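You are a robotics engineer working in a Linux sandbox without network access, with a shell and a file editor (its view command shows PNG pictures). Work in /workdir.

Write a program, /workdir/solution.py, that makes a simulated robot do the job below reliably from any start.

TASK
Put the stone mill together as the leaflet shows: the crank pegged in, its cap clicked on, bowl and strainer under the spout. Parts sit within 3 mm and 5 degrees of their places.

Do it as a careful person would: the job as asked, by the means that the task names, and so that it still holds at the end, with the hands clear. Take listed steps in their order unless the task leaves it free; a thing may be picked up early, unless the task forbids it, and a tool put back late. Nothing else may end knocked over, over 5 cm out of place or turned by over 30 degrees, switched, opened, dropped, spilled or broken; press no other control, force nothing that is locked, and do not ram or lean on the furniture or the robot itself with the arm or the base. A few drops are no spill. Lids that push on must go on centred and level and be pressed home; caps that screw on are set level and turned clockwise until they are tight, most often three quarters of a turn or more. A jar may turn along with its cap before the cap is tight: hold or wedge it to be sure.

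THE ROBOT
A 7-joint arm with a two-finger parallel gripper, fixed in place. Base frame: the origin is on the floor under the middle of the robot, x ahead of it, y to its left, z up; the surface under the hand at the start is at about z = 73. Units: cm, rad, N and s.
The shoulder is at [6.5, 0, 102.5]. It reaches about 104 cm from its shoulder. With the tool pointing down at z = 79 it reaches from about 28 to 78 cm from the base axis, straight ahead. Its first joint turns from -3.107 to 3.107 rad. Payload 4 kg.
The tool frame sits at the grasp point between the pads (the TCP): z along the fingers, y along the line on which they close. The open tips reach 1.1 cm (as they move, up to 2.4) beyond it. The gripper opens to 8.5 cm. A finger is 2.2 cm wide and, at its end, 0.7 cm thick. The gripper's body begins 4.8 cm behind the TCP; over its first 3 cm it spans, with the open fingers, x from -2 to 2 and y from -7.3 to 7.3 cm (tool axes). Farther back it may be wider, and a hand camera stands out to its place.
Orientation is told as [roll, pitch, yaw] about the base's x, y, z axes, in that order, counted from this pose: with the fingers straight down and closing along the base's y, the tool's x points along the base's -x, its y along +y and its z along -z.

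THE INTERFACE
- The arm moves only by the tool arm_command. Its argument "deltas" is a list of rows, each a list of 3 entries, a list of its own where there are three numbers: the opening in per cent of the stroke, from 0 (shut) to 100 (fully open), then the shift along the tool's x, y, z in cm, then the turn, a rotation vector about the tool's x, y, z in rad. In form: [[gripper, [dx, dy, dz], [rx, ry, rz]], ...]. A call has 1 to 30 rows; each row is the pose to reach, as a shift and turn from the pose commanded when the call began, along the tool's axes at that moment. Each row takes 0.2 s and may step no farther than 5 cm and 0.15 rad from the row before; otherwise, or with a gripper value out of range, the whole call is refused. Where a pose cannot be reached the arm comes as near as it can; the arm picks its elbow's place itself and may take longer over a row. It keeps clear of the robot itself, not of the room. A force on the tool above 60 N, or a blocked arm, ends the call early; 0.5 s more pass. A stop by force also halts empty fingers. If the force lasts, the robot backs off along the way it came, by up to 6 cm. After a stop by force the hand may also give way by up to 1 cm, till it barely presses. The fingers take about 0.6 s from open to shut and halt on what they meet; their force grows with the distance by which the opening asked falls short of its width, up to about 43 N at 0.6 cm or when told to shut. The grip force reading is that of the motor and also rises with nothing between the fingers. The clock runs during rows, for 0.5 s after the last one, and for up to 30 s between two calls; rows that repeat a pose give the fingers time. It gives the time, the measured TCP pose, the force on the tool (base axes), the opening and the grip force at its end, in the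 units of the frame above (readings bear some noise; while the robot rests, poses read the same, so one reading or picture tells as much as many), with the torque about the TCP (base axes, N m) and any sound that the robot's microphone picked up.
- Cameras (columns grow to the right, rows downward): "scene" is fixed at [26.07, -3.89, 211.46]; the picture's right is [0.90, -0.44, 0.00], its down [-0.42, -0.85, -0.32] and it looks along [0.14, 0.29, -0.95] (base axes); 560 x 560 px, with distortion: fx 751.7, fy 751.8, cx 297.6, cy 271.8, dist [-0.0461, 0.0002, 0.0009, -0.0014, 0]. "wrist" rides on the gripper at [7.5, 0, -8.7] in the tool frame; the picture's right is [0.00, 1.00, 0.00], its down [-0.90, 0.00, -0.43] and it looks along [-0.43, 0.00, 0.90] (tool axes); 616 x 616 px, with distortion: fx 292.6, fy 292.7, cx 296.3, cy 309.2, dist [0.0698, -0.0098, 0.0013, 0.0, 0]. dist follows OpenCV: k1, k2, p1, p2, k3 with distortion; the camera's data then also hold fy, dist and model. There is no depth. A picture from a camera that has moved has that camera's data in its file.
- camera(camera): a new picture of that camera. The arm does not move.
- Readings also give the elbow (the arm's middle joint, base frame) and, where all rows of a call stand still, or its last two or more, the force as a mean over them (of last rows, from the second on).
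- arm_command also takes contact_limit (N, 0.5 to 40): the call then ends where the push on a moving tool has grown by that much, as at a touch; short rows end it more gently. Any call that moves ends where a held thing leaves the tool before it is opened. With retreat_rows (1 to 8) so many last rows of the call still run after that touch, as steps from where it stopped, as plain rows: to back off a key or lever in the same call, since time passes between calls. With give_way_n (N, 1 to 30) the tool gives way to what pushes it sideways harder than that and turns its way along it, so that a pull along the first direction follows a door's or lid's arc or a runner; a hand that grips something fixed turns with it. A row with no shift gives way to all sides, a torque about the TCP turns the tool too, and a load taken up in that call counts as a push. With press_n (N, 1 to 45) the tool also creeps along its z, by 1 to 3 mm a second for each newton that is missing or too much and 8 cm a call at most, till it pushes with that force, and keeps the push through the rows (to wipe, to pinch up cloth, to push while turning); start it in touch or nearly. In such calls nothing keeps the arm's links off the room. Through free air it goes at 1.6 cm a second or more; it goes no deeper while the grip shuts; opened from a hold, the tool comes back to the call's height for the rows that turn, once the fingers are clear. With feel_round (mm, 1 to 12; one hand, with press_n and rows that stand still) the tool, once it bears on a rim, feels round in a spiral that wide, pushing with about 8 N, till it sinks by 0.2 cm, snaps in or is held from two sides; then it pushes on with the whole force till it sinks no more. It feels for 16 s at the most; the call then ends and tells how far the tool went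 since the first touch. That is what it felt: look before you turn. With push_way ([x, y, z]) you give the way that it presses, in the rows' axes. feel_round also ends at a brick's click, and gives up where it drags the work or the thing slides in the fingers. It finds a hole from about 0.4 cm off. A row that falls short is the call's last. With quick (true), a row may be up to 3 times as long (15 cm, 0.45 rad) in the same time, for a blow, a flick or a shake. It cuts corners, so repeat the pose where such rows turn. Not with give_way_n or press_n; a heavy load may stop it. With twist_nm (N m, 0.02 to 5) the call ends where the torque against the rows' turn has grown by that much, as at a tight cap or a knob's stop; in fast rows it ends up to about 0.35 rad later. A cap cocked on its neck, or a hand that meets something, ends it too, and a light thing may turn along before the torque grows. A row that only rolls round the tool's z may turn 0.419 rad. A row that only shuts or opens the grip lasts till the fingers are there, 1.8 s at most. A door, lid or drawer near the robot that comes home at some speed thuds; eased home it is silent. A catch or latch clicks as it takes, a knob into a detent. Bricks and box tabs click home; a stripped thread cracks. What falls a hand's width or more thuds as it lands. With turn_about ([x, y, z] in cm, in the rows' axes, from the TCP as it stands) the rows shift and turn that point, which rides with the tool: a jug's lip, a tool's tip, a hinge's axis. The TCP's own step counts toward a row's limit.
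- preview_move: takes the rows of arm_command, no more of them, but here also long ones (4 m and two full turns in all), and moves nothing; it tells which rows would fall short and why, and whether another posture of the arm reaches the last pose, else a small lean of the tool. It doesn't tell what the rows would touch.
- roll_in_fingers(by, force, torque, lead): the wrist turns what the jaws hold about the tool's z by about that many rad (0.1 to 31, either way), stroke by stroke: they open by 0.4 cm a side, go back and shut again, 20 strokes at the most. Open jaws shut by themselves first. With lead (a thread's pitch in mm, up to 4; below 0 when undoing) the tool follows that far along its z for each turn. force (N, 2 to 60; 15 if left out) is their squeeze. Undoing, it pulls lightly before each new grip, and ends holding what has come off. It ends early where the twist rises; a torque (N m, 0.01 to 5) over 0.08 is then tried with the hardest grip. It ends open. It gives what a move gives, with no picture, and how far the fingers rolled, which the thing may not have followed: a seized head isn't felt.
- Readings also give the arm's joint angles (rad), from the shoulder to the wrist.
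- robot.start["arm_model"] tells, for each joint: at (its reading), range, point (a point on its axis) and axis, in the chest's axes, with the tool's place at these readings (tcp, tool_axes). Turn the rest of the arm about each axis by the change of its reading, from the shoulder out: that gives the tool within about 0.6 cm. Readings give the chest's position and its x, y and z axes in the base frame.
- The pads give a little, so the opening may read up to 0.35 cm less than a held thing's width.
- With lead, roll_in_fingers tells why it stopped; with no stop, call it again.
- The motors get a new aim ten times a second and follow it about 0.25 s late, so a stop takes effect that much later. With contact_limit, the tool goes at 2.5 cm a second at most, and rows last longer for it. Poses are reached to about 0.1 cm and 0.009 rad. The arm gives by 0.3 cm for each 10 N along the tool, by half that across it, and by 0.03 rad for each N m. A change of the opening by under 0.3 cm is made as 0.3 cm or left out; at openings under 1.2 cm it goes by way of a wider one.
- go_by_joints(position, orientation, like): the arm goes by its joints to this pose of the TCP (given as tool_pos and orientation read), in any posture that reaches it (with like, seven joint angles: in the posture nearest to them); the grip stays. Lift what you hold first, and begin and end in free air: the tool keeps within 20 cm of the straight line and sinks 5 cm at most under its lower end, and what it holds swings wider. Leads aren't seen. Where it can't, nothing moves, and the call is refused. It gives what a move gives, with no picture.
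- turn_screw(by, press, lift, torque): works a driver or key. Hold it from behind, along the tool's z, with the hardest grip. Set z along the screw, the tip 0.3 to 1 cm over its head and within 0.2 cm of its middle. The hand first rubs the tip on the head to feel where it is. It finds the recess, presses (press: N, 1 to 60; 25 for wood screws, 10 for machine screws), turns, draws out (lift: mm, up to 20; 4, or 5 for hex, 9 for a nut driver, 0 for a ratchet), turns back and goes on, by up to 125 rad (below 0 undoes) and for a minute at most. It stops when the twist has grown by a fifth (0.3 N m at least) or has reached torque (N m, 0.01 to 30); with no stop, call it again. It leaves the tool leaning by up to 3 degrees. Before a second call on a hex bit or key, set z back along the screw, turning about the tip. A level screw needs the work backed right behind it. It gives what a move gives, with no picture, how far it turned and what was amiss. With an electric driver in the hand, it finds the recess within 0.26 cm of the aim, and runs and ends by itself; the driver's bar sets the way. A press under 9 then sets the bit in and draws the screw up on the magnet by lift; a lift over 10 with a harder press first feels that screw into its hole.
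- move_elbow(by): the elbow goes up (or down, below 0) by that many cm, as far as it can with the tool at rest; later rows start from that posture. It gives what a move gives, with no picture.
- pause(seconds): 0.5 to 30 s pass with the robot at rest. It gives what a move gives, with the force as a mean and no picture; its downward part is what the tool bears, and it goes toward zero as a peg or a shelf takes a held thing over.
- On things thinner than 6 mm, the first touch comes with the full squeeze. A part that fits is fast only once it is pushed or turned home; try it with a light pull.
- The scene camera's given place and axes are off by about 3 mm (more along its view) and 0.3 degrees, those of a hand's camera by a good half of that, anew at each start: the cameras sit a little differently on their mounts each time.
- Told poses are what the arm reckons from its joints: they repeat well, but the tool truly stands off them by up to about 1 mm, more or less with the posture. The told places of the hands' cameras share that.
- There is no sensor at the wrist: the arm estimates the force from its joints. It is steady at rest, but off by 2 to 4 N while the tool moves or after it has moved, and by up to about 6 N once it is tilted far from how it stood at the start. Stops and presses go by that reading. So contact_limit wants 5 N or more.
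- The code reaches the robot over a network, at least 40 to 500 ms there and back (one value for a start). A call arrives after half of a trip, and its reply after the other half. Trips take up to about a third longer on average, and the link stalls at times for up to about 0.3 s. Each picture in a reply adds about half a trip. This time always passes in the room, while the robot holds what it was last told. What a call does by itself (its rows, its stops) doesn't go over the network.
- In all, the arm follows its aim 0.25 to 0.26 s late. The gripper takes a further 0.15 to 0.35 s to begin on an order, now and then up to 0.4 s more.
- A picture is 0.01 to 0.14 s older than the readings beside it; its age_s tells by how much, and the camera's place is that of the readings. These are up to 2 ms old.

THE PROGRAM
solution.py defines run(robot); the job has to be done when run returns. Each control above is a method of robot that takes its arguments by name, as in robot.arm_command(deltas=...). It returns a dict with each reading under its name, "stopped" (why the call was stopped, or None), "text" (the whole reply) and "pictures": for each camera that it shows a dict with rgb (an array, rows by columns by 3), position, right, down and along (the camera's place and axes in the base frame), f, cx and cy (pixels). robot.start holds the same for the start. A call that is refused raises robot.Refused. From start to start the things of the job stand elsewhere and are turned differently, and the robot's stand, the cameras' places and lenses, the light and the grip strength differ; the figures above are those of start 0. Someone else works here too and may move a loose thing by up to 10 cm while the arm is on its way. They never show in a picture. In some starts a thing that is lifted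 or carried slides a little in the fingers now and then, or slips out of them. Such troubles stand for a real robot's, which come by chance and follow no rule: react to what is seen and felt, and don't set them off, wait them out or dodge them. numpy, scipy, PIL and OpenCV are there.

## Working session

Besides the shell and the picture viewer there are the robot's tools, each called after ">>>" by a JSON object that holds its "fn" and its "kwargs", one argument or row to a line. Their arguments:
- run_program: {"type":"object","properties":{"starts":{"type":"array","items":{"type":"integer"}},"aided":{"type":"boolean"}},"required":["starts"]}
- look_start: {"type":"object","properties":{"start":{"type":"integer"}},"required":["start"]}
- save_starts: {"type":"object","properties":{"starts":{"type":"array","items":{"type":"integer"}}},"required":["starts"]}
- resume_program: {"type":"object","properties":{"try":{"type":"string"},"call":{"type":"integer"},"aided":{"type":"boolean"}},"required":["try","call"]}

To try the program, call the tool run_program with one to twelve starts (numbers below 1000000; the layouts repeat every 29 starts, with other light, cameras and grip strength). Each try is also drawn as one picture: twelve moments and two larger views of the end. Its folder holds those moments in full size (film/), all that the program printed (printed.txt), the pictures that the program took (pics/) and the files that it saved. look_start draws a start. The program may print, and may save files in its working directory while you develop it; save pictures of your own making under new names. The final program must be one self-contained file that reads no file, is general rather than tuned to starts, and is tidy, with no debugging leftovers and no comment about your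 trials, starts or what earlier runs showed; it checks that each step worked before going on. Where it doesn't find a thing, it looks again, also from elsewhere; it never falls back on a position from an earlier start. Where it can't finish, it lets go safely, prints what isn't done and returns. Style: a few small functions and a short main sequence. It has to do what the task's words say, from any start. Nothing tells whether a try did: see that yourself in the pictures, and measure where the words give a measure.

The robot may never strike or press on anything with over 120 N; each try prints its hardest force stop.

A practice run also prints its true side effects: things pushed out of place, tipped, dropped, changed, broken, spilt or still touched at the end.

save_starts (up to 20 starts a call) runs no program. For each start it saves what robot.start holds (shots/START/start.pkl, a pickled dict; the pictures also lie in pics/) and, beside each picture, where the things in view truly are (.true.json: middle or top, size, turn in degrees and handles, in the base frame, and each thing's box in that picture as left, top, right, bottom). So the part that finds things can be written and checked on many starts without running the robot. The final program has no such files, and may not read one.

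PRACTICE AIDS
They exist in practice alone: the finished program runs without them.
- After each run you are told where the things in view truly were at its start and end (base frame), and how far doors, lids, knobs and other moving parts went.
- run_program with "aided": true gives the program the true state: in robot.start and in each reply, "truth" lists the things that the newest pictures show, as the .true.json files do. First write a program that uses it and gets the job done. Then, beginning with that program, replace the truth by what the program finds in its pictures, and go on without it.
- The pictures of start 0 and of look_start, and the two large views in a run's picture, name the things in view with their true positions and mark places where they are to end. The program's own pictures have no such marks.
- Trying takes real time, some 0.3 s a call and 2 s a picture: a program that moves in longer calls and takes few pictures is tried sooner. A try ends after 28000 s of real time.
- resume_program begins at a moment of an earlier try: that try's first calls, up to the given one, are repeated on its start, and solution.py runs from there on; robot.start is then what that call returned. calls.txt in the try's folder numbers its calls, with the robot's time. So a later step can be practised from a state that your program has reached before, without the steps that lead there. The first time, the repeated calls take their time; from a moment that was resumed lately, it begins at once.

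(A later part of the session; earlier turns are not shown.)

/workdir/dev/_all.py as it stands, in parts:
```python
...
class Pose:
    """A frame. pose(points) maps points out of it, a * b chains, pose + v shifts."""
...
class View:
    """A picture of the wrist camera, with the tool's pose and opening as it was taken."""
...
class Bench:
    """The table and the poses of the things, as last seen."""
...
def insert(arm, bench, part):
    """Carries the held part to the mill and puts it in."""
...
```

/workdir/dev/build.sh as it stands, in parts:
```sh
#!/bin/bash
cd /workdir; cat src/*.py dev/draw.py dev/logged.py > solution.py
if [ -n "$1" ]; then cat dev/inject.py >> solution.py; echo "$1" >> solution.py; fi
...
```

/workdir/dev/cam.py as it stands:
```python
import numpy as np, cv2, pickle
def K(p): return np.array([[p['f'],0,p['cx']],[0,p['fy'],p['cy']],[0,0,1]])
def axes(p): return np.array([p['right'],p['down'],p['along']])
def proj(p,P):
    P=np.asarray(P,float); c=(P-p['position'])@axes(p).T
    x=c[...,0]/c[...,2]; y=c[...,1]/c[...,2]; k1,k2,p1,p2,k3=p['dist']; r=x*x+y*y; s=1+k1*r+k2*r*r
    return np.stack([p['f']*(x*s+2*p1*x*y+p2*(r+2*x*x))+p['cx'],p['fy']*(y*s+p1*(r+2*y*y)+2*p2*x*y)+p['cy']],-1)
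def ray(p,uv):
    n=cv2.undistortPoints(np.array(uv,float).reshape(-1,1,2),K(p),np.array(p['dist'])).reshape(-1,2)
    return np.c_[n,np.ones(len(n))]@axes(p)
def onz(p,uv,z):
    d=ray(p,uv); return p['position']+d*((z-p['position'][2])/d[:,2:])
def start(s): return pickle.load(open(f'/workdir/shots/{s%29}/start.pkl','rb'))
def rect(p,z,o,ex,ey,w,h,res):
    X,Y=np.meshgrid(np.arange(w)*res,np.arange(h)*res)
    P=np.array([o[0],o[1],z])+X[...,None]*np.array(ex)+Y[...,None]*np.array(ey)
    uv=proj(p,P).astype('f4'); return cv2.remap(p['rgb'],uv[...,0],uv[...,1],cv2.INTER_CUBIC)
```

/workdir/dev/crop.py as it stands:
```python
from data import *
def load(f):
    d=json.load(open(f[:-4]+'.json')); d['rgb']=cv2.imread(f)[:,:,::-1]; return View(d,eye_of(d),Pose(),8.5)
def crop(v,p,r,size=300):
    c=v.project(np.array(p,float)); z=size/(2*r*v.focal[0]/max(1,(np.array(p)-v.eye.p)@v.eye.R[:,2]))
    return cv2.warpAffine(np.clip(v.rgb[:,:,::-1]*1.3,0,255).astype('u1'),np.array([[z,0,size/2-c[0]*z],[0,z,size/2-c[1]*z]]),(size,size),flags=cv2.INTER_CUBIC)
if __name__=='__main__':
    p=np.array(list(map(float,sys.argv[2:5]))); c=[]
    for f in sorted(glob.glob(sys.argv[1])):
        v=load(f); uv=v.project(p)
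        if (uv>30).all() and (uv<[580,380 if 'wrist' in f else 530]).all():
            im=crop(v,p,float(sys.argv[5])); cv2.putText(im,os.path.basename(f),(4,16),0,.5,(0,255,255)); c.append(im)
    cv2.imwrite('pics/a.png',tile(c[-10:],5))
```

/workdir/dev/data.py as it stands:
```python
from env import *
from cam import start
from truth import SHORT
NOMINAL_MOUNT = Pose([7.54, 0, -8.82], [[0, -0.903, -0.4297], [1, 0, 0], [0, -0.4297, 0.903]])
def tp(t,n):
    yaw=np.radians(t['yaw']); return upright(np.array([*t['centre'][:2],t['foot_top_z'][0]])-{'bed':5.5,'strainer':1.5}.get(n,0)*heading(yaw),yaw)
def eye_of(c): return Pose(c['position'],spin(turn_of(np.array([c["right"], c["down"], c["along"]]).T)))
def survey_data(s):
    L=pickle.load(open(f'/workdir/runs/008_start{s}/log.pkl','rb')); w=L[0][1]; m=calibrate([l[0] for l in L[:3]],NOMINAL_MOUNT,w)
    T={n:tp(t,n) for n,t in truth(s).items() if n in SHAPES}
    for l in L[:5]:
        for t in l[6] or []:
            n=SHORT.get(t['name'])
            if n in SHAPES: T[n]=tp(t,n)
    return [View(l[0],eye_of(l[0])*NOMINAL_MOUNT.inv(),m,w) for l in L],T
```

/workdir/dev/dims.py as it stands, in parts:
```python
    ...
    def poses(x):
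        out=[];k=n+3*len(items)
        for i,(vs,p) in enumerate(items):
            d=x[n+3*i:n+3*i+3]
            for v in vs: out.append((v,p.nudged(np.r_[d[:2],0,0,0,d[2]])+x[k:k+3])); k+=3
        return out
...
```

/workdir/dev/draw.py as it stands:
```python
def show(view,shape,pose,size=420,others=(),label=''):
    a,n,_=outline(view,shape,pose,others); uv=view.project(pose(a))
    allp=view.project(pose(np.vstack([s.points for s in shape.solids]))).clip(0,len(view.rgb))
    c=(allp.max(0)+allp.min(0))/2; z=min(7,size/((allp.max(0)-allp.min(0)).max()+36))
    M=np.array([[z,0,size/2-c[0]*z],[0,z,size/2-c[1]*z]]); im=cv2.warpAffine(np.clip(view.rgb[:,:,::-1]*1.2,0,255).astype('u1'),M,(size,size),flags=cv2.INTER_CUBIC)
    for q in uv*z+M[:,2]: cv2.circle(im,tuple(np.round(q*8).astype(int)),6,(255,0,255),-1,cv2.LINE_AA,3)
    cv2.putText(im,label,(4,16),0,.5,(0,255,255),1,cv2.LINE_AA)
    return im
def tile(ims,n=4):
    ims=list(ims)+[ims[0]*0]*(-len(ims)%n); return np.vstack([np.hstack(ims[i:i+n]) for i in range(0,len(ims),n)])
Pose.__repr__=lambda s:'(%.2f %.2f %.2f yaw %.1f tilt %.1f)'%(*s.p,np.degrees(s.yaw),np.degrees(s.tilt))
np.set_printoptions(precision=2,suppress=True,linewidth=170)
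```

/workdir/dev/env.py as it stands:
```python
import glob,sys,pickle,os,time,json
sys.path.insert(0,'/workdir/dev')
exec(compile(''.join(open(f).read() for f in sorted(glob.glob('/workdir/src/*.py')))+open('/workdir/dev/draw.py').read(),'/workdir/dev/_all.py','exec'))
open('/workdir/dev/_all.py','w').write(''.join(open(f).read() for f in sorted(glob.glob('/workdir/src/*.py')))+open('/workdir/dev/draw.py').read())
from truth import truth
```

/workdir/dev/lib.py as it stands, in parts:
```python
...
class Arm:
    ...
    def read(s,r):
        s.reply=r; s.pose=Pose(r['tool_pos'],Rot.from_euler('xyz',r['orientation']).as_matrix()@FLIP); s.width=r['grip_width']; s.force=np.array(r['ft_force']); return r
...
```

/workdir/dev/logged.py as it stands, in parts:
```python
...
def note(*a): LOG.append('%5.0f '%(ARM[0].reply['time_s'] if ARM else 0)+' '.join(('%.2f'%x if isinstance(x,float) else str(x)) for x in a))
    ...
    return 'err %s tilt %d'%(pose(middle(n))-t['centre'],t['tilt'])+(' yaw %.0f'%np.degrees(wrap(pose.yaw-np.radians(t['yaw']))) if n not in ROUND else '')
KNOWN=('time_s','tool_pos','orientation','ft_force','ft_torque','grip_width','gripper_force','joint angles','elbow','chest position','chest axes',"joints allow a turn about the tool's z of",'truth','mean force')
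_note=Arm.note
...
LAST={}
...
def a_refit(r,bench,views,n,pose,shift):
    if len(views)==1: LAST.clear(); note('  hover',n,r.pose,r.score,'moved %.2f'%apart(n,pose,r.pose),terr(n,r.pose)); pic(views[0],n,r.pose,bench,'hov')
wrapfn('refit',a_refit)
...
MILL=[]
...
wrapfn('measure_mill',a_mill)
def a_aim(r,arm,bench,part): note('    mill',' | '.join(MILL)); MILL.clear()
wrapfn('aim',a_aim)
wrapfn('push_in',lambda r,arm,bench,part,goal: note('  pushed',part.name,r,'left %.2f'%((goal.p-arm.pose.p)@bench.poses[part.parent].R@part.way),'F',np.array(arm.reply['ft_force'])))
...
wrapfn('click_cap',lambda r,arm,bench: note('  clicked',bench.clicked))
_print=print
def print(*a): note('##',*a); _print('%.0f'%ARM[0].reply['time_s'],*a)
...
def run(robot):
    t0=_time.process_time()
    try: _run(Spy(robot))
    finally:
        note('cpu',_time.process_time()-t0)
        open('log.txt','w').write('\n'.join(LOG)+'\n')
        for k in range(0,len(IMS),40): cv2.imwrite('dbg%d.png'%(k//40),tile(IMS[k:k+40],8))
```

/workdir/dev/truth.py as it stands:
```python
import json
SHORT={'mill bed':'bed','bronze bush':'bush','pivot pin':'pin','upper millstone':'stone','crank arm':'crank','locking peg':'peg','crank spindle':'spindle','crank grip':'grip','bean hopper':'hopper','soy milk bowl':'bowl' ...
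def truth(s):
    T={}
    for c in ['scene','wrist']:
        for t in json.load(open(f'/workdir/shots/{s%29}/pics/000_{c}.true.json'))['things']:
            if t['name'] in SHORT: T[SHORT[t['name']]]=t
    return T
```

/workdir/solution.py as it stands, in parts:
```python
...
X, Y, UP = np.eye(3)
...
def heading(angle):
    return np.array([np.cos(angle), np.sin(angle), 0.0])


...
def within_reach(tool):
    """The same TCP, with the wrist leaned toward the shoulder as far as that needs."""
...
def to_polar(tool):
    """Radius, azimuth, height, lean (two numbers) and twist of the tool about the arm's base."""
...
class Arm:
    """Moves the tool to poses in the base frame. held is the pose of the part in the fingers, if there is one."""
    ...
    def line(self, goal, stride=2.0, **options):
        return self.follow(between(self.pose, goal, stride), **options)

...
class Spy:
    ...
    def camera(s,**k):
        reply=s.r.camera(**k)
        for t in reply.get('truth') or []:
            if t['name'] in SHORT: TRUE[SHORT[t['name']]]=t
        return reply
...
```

View /workdir/runs/014_start32/dbg0.png

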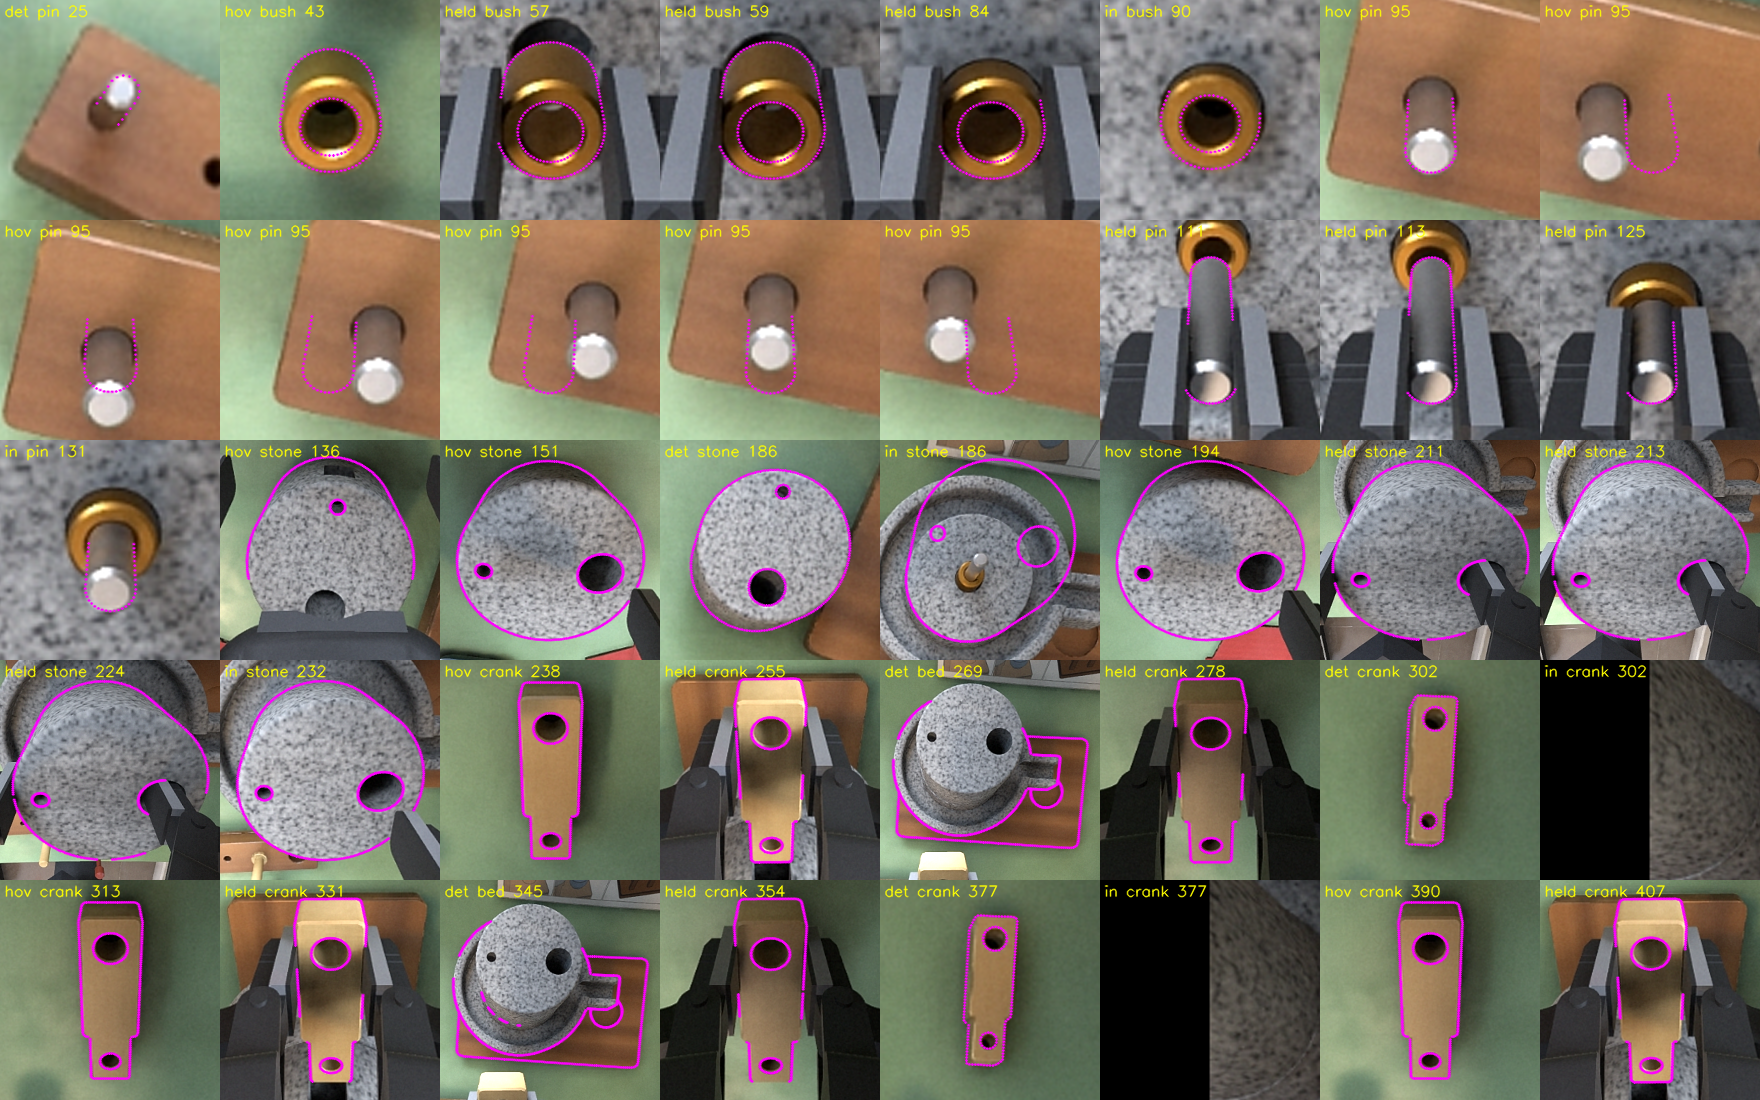

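```bash
cd /workdir && sed -n 56,72p runs/014_start32/calls.txt; ls runs/014_start32/film; grep -n "mill bed\|held crank" runs/014_start32/log.txt | sed -n 7,14p | cut -c1-200; python3 - <<'E'
import sys; sys.path.insert(0,'dev')
from data import *
import json
for f in sorted(glob.glob('runs/014_start31/pics/*.json')):
    d=json.load(open(f)); 
    if 'position' in d: print(f,d['position'],d['along'])
E
```

```text
56 144.8 s arm_command
57 150.8 s arm_command
58 151.1 s camera
59 153.2 s arm_command
60 155.9 s arm_command
61 157.1 s arm_command
62 159.6 s arm_command
63 161.6 s arm_command
64 163.9 s arm_command
65 166.2 s arm_command
66 167.8 s arm_command
67 169.3 s arm_command
68 170.9 s arm_command
69 172.2 s arm_command
70 178.4 s arm_command
71 178.8 s camera
72 181.9 s arm_command
00_0s.png
01_49s.png
02_90s.png
03_132s.png
04_169s.png
05_241s.png
06_302s.png
07_422s.png
08_525s.png
09_739s.png
10_865s.png
11_980s.png
84:  255   held crank s0.92 slid [-0.01  0.02 -0.15] [ 0.1  0.1 -0.4] misfit [4.78 0.28 0.01] err [-0.07  0.07  0.09] tilt 0 yaw 0
91:  278   held crank s0.85 slid [0. 0. 0.] [0. 0. 0.] misfit [-35.3   19.61   1.96] err [0.01 0.1  0.11] tilt 0 yaw -1
114:  331   held crank s0.92 slid [-0.02  0.01 -0.1 ] [ 0.   0.5 -0.2] misfit [4.7  0.07 0.01] err [-0.06  0.04  0.02] tilt 1 yaw -0
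121:  354   held crank s0.73 slid [0. 0. 0.] [0. 0. 0.] misfit [-35.39  19.54   1.96] err [0.08 0.08 0.06] tilt 0 yaw 0
144:  407   held crank s0.94 slid [-0.02  0.01 -0.12] [ 0.1  0.2 -0.3] misfit [4.82 0.12 0.01] err [-0.08  0.12  0.05] tilt 1 yaw 0
151:  430   held crank s0.80 slid [0. 0. 0.] [0. 0. 0.] misfit [-35.49  19.43   1.96] err [0.03 0.1  0.09] tilt 0 yaw 0
175:  484   held crank s0.95 slid [ 0.03 -0.01 -0.12] [0.  0.5 0.1] misfit [4.77 0.2  0.01] err [-0.07  0.07  0.03] tilt 1 yaw -0
182:  508   held crank s0.82 slid [0. 0. 0.] [0. 0. 0.] misfit [-35.32  19.58   1.96] err [0.   0.11 0.07] tilt 0 yaw 0
runs/014_start31/pics/000_scene.json [24.37, 67.06, 143.56] [0.3068, -0.7162, -0.6269]
runs/014_start31/pics/000_wrist.json [35.86, -10.17, 120.04] [0.4275, -0.0016, -0.904]
runs/014_start31/pics/003_wrist.json [38.45, 15.54, 117.0] [-0.0086, -0.0068, -0.9999]
runs/014_start31/pics/005_wrist.json [41.55, -5.56, 116.98] [-0.0063, 0.0048, -1.0]
```

View /workdir/runs/014_start31/film.png

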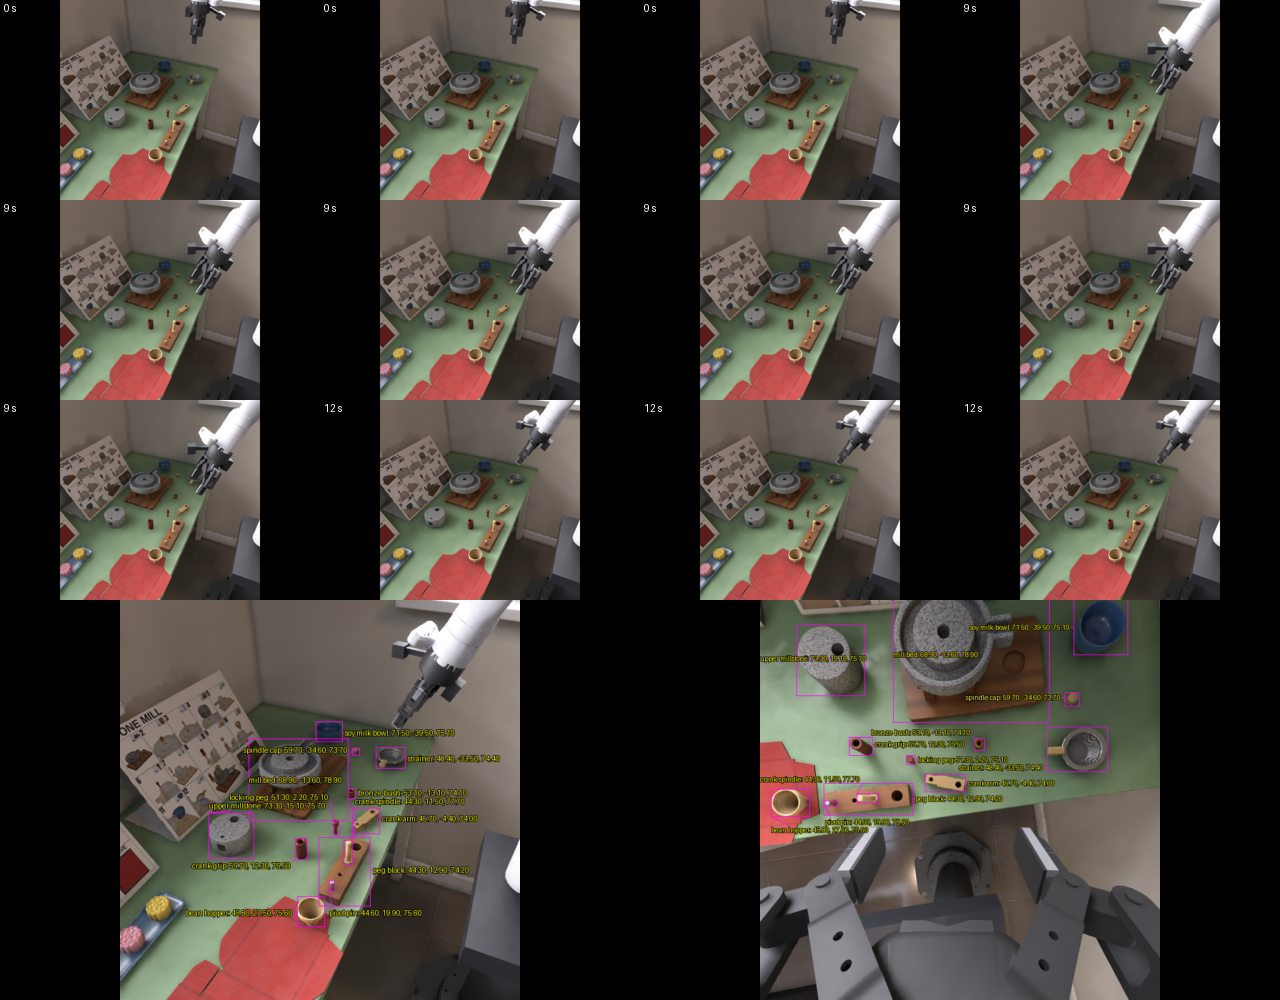

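```bash
cd /workdir && python3 - <<'E'
import sys; sys.path.insert(0,'dev')
from data import *
for s in range(29):
    r=start(s); a=Arm(type('R',(),{'start':r})); print(s,np.array(r['joint angles']),a.pose.p,to_polar(a.pose)[[0,1,5]])
E
cat > runs/resume.py <<'E'
def run(robot):
    print(robot.start['text'])
E
cp runs/resume.py solution.py
```

```text
0 [ 1.6   0.38 -0.03  1.47  0.01  1.28  1.51] [  3.51  45.88 101.65] [45.95  1.63  1.52]
1 [-0.56  0.42 -1.17  1.46  0.38  1.52  2.56] [ 45.18   8.42 108.81] [40.07  0.21  2.93]
2 [-0.28  0.32  0.44  1.44 -0.13  1.41 -2.42] [ 42.56 -24.31 106.31] [43.9  -0.59 -2.55]
3 [ 1.56  0.14 -0.01  1.48  0.    1.53  1.57] [  5.97  37.15 111.92] [37.15  1.57  1.57]
4 [-0.4   0.41 -1.11  1.5   0.37  1.46  2.42] [ 43.84  13.85 107.08] [40.3   0.35  2.79]
5 [-0.83  0.6  -1.53  1.41  0.6   1.68  2.52] [ 46.02   0.78 110.5 ] [40.03  0.02  3.12]
6 [ 0.78  0.26 -0.08  1.45  0.02  1.44  2.28] [ 33.75  31.23 108.09] [41.78  0.84  2.3 ]
7 [ 0.04  0.29 -0.61  1.52  0.17  1.38  2.48] [ 41.65  19.51 106.23] [40.64  0.5   2.64]
8 [-2.4  -0.65 -1.45  1.4  -0.66  1.77 -2.32] [ 45.84  -3.89 110.73] [40.03 -0.1  -3.04]
9 [-0.33  0.42 -0.95  1.57  0.35  1.33  2.48] [ 45.16  13.15 102.87] [41.31  0.32  2.82]
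10 [ 1.02  0.33  0.03  1.39 -0.01  1.42  2.15] [ 29.94  37.72 106.78] [44.68  1.01  2.14]
11 [ 0.16  0.27 -0.46  1.38  0.12  1.52  2.53] [ 42.2   19.74 110.74] [41.23  0.5   2.64]
12 [ 0.89  0.21  0.01  1.46 -0.    1.47  2.27] [ 31.36  30.73 109.61] [39.84  0.88  2.26]
13 [-0.82  0.84 -1.71  1.61  0.84  1.65  2.27] [ 46.01   0.65 103.08] [40.02  0.02  3.13]
14 [ 0.29  0.48 -0.39  1.34  0.18  1.36  2.46] [ 48.12  24.84 102.37] [48.9   0.53  2.61]
15 [-0.61  0.48 -1.07  1.45  0.42  1.46  2.68] [ 48.71   3.08 105.93] [42.82  0.07  3.07]
16 [ 1.09  0.28  0.01  1.39 -0.    1.47  2.07] [ 26.09  37.89 108.89] [42.89  1.08  2.06]
17 [ 1.07  0.08 -0.01  1.6   0.    1.47  2.06] [ 21.94  30.52 110.2 ] [34.43  1.09  2.05]
18 [ 0.76  0.26 -0.1   1.48  0.03  1.41  2.28] [ 33.81  31.13 106.94] [41.74  0.84  2.3 ]
19 [ 1.12  0.22  0.04  1.38 -0.01  1.55  2.05] [ 24.38  36.07 111.89] [40.48  1.1   2.04]
20 [ 0.07  0.27 -0.56  1.46  0.14  1.45  2.5 ] [ 41.72  19.34 108.57] [40.62  0.5   2.65]
21 [ 2.2  -0.78  1.34  1.52  0.77  1.76  2.38] [ 45.98  -1.33 108.48] [40.   -0.03 -3.11]
22 [ 1.08  0.28  0.01  1.38 -0.    1.49  2.08] [ 26.52  37.57 109.47] [42.81  1.07  2.07]
23 [ 1.44  0.25 -0.05  1.4   0.01  1.49  1.65] [  9.61  41.51 109.88] [41.67  1.48  1.66]
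24 [-0.24  0.34 -0.85  1.67  0.27  1.25  2.48] [ 42.17  14.96 101.73] [39.14  0.39  2.75]
25 [ 0.38  0.32 -0.35  1.61  0.11  1.24  2.39] [ 39.5   25.06 101.36] [41.84  0.64  2.5 ]
26 [ 1.23  0.09 -0.02  1.52  0.    1.52  1.9 ] [ 17.15  33.49 112.05] [35.3   1.25  1.89]
27 [ 0.82  0.57  1.59  1.4  -0.58  1.72 -2.47] [ 47.55  -2.7  111.01] [41.64 -0.06 -3.07]
28 [-0.04  0.27 -0.69  1.54  0.17  1.4   2.48] [ 40.78  18.47 106.94] [39.38  0.49  2.65]
```

>>> {"fn": "resume_program", "kwargs": {
  "try": "runs/014_start32",
  "call": 64
}}

```text
start 32: the program ran to its end; ended at 164 s after 0 calls; force stops 0; side effects: sm runner is still touched; picture: runs/015_start32/film.png
truly, at the start (base frame, cm): mill bed middle [54.8, 44.3, 78.9], turned -45.0 degrees; bronze bush middle [36.5, 45.0, 74.1], turned -17.0 degrees; pivot pin middle [27.1, 44.9, 75.6], turned -43.0 degrees; upper millstone middle [40.0, 63.5, 75.7], turned -125.0 degrees; crank arm middle [60.2, 20.9, 74.0], turned -109.0 degrees; locking peg middle [31.6, 26.1, 75.1], turned -125.0 degrees; crank spindle middle [33.2, 39.2, 77.7], turned -43.0 degrees; crank grip middle [47.4, 16.9, 75.5], turned -42.0 degrees; bean hopper middle [20.7, 49.8, 75.6], turned -80.0 degrees; soy milk bowl middle [78.1, 16.9, 75.1], turned 31.0 degrees; strainer middle [66.6, 3.8, 74.4], turned 159.0 degrees; spindle cap middle [29.1, 32.0, 73.7], turned 118.0 degrees
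truly, at the end (base frame, cm): mill bed middle [54.8, 44.3, 78.9], turned -45.0 degrees; bronze bush middle [50.9, 48.2, 84.5], turned -27.0 degrees; pivot pin middle [50.8, 48.2, 85.6], turned -64.0 degrees; upper millstone middle [38.9, 58.6, 76.2], turned -120.0 degrees; crank arm middle [60.2, 20.9, 74.0], turned -109.0 degrees; locking peg middle [31.6, 26.1, 75.1], turned -125.0 degrees; crank spindle middle [33.2, 39.2, 77.7], turned -43.0 degrees; crank grip middle [47.4, 16.9, 75.5], turned -42.0 degrees; bean hopper middle [20.7, 49.8, 75.6], turned -80.0 degrees; spindle cap middle [29.1, 32.0, 73.7], turned 118.0 degrees; red cake box lid flap middle [23.9, 54.4, 73.1], turned to -0.0 degrees (shut 90.0, open 0.0); yellow mooncake middle [29.7, 76.8, 74.9], turned 6.0 degrees; red cake box left lid wing middle [21.5, 67.2, 73.1], turned to 0.0 degrees (shut 90.0, open 0.0); peg block middle [32.2, 40.1, 74.2], turned -43.0 degrees; red cake box lid middle [16.1, 59.9, 73.1], turned to -0.0 degrees (shut 90.0, open 0.0); pink mooncake middle [24.2, 82.3, 74.9], turned -11.0 degrees
truly, parts that move: red cake box right lid wing turns from 90 (shut) to 0 (open) degrees: 0 at the start, 0 to 0 on the way, 0 at the end; red cake box lid flap turns from 90 (shut) to 0 (open) degrees: -0 at the start, -0 to -0 on the way, -0 at the end; red cake box lid turns from 90 (shut) to 0 (open) degrees: -0 at the start, -0 to -0 on the way, -0 at the end; red cake box left lid wing turns from 90 (shut) to 0 (open) degrees: 0 at the start, 0 to 0 on the way, 0 at the end
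time_s: 163.9
tool_pos: [39.68, 60.14, 78.73]
orientation: [0.112, 0.005, 2.615]
ft_force: [-0.6, 0.5, -9.6]
ft_torque: [0.24, -0.07, 0.12]
grip_width: 7.14
gripper_force: 32.4
joint angles: [1.072, 1.344, 0.094, 0.302, -0.086, 1.609, -1.573]
elbow: [26.1, 35.8, 111.9]
joints allow a turn about the tool's z of: [1.571, -4.712]
chest position: [-0.0, -0.01, 102.47]
chest axes: [[1.0, 0.0, 0.0], [0.0, 1.0, 0.0], [0.0, 0.0, 1.0]]
stops so far: 1
stopped in row 6: the arm was blocked; the commanded pose is now the measured one
```

```bash
cd /workdir && cat src/*.py dev/draw.py > solution.py && cat >> solution.py <<'E'
def run(robot):
    class R:
        start=dict(robot.start); arm_command=robot.arm_command
    R.start['pictures']={'wrist':robot.camera(camera='wrist')['pictures']['wrist']}
    arm=Arm(R); arm.opening=0; p0=arm.pose; az=to_polar(p0)[1]
    def go(goal,stride):
        arm.line(goal,stride); print(to_polar(goal)[[0,2]],'off',to_polar(arm.pose)[[0,2,3,4]]-to_polar(goal)[[0,2,3,4]],np.array(arm.reply['joint angles']),arm.reply['stopped'],arm.reply['ft_force'][2])
    go(p0+UP*2.5,0.6); go(p0+UP*2.5,0.6); go(within_reach(p0+UP*6),0.6); go(within_reach(p0+UP*12),0.6)
    for r in (2,4,6):
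        go(p0+UP*2.5-heading(az)*r if 0 else p0+(UP*2.5-heading(az)*r),1); go(within_reach(p0+(UP*16-heading(az)*r)),3)
E
python3 - <<'E'
import sys; sys.path.insert(0,'/workdir/dev')
from data import *
for s in range(29):
    T=truth(s); o=[]
    for n in ('bed','stone'):
        if n in T: o.append('%s %.1f'%(n,to_polar(tp(T[n],n))[0]))
    print(s,o,end='; ')
E
```

```text
0 ['bed 59.3', 'stone 71.4']; 1 ['bed 65.4', 'stone 74.5']; 2 ['bed 63.5', 'stone 69.0']; 3 ['bed 65.8', 'stone 72.0']; 4 ['bed 61.4', 'stone 73.0']; 5 ['bed 68.5', 'stone 58.9']; 6 ['bed 62.2', 'stone 65.5']; 7 ['bed 62.2', 'stone 69.1']; 8 ['bed 46.3', 'stone 51.6']; 9 ['bed 65.9', 'stone 75.5']; 10 ['bed 60.9', 'stone 62.5']; 11 ['bed 63.2', 'stone 64.2']; 12 ['bed 50.5', 'stone 60.7']; 13 ['bed 56.9', 'stone 64.9']; 14 ['bed 57.0', 'stone 61.6']; 15 ['bed 57.7', 'stone 71.6']; 16 ['bed 53.0', 'stone 59.3']; 17 ['bed 60.6', 'stone 60.1']; 18 ['bed 65.1', 'stone 73.2']; 19 ['bed 66.4', 'stone 72.0']; 20 ['bed 56.5', 'stone 68.2']; 21 ['bed 67.1', 'stone 77.1']; 22 ['bed 66.5', 'stone 64.5']; 23 ['bed 62.0', 'stone 72.3']; 24 ['bed 55.3', 'stone 70.8']; 25 ['bed 59.4', 'stone 65.3']; 26 ['bed 63.5', 'stone 72.7']; 27 ['bed 66.9', 'stone 68.3']; 28 ['bed 56.7', 'stone 70.4']; 
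```

>>> {"fn": "resume_program", "kwargs": {
  "try": "runs/014_start32",
  "call": 62
}}

```text
start 32: the program ran to its end; ended at 187 s after 11 calls; force stops 0; side effects: sm runner is still touched; picture: runs/016_start32/film.png
truly, at the start (base frame, cm): mill bed middle [54.8, 44.3, 78.9], turned -45.0 degrees; bronze bush middle [36.5, 45.0, 74.1], turned -17.0 degrees; pivot pin middle [27.1, 44.9, 75.6], turned -43.0 degrees; upper millstone middle [40.0, 63.5, 75.7], turned -125.0 degrees; crank arm middle [60.2, 20.9, 74.0], turned -109.0 degrees; locking peg middle [31.6, 26.1, 75.1], turned -125.0 degrees; crank spindle middle [33.2, 39.2, 77.7], turned -43.0 degrees; crank grip middle [47.4, 16.9, 75.5], turned -42.0 degrees; bean hopper middle [20.7, 49.8, 75.6], turned -80.0 degrees; soy milk bowl middle [78.1, 16.9, 75.1], turned 31.0 degrees; strainer middle [66.6, 3.8, 74.4], turned 159.0 degrees; spindle cap middle [29.1, 32.0, 73.7], turned 118.0 degrees
truly, at the end (base frame, cm): mill bed middle [54.8, 44.3, 78.9], turned -45.0 degrees; bronze bush middle [50.9, 48.2, 84.5], turned -27.0 degrees; pivot pin middle [50.8, 48.2, 85.6], turned -64.0 degrees; upper millstone middle [36.3, 57.1, 91.8], turned -126.0 degrees; crank arm middle [60.2, 20.9, 74.0], turned -109.0 degrees; locking peg middle [31.6, 26.1, 75.1], turned -125.0 degrees; crank spindle middle [33.2, 39.2, 77.7], turned -43.0 degrees; crank grip middle [47.4, 16.9, 75.5], turned -42.0 degrees; bean hopper middle [20.7, 49.8, 75.6], turned -80.0 degrees; soy milk bowl middle [78.1, 16.9, 75.1], turned 31.0 degrees; strainer middle [66.6, 3.8, 74.4], turned 159.0 degrees; spindle cap middle [29.1, 32.0, 73.7], turned 118.0 degrees; red cake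 box lid flap middle [23.9, 54.4, 73.1], turned to -0.0 degrees (shut 90.0, open 0.0); peg block middle [32.2, 40.1, 74.2], turned -43.0 degrees; red cake box left lid wing middle [21.5, 67.2, 73.1], turned to 0.0 degrees (shut 90.0, open 0.0); yellow mooncake middle [29.7, 76.8, 74.9], turned 6.0 degrees
truly, parts that move: red cake box right lid wing turns from 90 (shut) to 0 (open) degrees: 0 at the start, 0 to 0 on the way, 0 at the end; red cake box lid flap turns from 90 (shut) to 0 (open) degrees: -0 at the start, -0 to -0 on the way, -0 at the end; red cake box lid turns from 90 (shut) to 0 (open) degrees: -0 at the start, -0 to -0 on the way, -0 at the end; red cake box left lid wing turns from 90 (shut) to 0 (open) degrees: 0 at the start, 0 to 0 on the way, 0 at the end
[72.04 80.55] off [-0.54 -2.44 -0.    0.02] [ 1.09  1.33  0.1   0.35 -0.1   1.49 -1.7 ] None -9.6
[72.04 80.55] off [-0.5  -2.4  -0.    0.03] [ 1.09  1.36  0.1   0.28 -0.1   1.54 -1.7 ] stopped in row 6: the arm was blocked; the commanded pose is now the measured one -4.9
[72.04 84.05] off [-1.52 -5.87 -0.    0.08] [ 1.09  1.36  0.1   0.28 -0.1   1.57 -1.7 ] stopped in row 11: the arm was blocked; the commanded pose is now the measured one -7.0
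[72.04 90.05] off [ -2.78 -11.79  -0.     0.16] [ 1.09  1.39  0.1   0.22 -0.1   1.65 -1.71] stopped in row 18: the arm was blocked; the commanded pose is now the measured one -10.1
[70.04 80.55] off [-0.77 -2.14  0.    0.04] [ 1.1   1.24  0.1   0.54 -0.09  1.4  -1.69] None -10.4
[70.04 94.05] off [ -2.41 -13.61  -0.     0.14] [ 1.1   1.26  0.1   0.44 -0.09  1.56 -1.7 ] stopped in row 6: the arm was blocked; the commanded pose is now the measured one -11.4
[68.04 80.55] off [ 0.46  1.72  0.   -0.02] [ 1.11  1.11  0.1   0.72 -0.09  1.3  -1.68] None -5.4
[68.04 94.05] off [-0.24 -1.41 -0.    0.02] [ 1.1   1.08  0.1   0.45 -0.09  1.64 -1.68] None -10.1
[66.04 80.55] off [ 0.25  0.85  0.   -0.01] [ 1.11  1.05  0.1   0.87 -0.09  1.22 -1.67] None -10.2
[66.04 94.05] off [-0.05  0.   -0.   -0.  ] [ 1.11  0.96  0.11  0.65 -0.08  1.53 -1.69] None -10.9
```

```bash
cd /workdir && python3 - <<'E'
def sub(f,a,b):
    s=open(f).read(); assert s.count(a)==1,(f,a,s.count(a)); open(f,'w').write(s.replace(a,b))
sub('dev/logged.py',"'truth','mean force')","'truth','mean force','stops so far')")
sub('dev/logged.py',"_print=print","""import pickle as _pickle
BENCH=[]; LOOKS=[]
_binit=Bench.__init__
def binit(self): _binit(self); BENCH[:]=[self]
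Bench.__init__=binit
def flat(p): return p and (p.p,p.R)
_picture=Arm.picture
def apicture(self):
    r=_picture(self); b=BENCH[0]
    LOOKS.append(dict(t=self.reply['time_s'],tool=flat(self.pose),width=self.width,held=flat(self.held),poses={n:flat(p) for n,p in b.poses.items()},mounted=list(b.mounted),true=dict(TRUE)))
    return r
Arm.picture=apicture
_print=print""")
sub('dev/logged.py',"        open('log.txt'","""        b=BENCH[0]; _pickle.dump(dict(looks=LOOKS,mount=flat(ARM[0].mount),table=flat(b.table),half=b.half_length,azimuth=b.azimuth,ground=b.ground.astype('f2'),poses={n:flat(p) for n,p in b.poses.items()},mounted=b.mounted),open('looks.pkl','wb'))
        open('log.txt'""")
sub('dev/logged.py',"def a_aim(r,arm,bench,part): note('    mill',' | '.join(MILL)); MILL.clear()\nwrapfn('aim',a_aim)","""_aim=aim
def aim(*a):
    try: return _aim(*a)
    finally: note('    mill',' | '.join(MILL)); MILL.clear()""")
sub('dev/logged.py',"""    if len(views)==1: LAST.clear(); note(""","""    if len(views)==1 and shift==.5 and (r.score>.45 or LAST.get('v') is not views): LAST.clear(); LAST['v']=views; note(""")
E
cat > dev/snap.py <<'E'
from data import *
def snap(run,t=None):
    """(bench, views up to time t, last look record)"""
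    D=pickle.load(open(f'/workdir/runs/{run}/looks.pkl','rb')); files=sorted(glob.glob(f'/workdir/runs/{run}/pics/*_wrist.png'),key=lambda f:int(os.path.basename(f).split('_')[0]))[1:]
    L=[(l,f) for l,f in zip(D['looks'],files) if t is None or l['t']<=t+.6]
    b=Bench(); b.table=Pose(*D['table']); b.half_length=D['half']; b.azimuth=D['azimuth']; b.ground=D['ground'].astype('f4'); l=L[-1][0]
    b.poses={n:Pose(*p) for n,p in l['poses'].items()}; b.mounted=l['mounted']
    def view(k):
        l,f=L[k]; d=json.load(open(f[:-4]+'.json')); d['rgb']=cv2.imread(f)[:,:,::-1]
        return View(d,Pose(*l['tool']),Pose(*D['mount']),l['width'])
    return b,view,l
E
ls runs/014_start32/pics | tail -5; python3 - <<'E'
import sys; sys.path.insert(0,'/workdir/dev')
from crop import *
fs=sorted(glob.glob('/workdir/runs/014_start32/pics/*_wrist.png')); print([os.path.basename(f)[:3] for f in fs])
cv2.imwrite('/workdir/pics/a.png',np.hstack([cv2.imread(fs[k]) for k in (26,27)]))
E
```

```text
431_wrist.png
433_wrist.json
433_wrist.png
436_wrist.json
436_wrist.png
['000', '003', '005', '008', '011', '014', '017', '026', '028', '035', '040', '043', '052', '054', '061', '065', '068', '076', '092', '094', '096', '099', '107', '109', '114', '120', '122', '131', '133', '135', '138', '140', '150', '152', '155', '157', '165', '168', '170', '172', '174', '184', '186', '189', '191', '199', '201', '203', '206', '208', '218', '220', '222', '224', '233', '235', '237', '240', '242', '252', '254', '256', '258', '267', '269', '271', '273', '276', '285', '287', '289', '292', '299', '301', '303', '305', '308', '317', '319', '321', '324', '331', '333', '335', '337', '340', '349', '351', '353', '355', '363', '365', '367', '369', '371', '381', '383', '385', '387', '396', '398', '400', '402', '404', '413',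 '415', '418', '420', '427', '429', '431', '433', '436']
```

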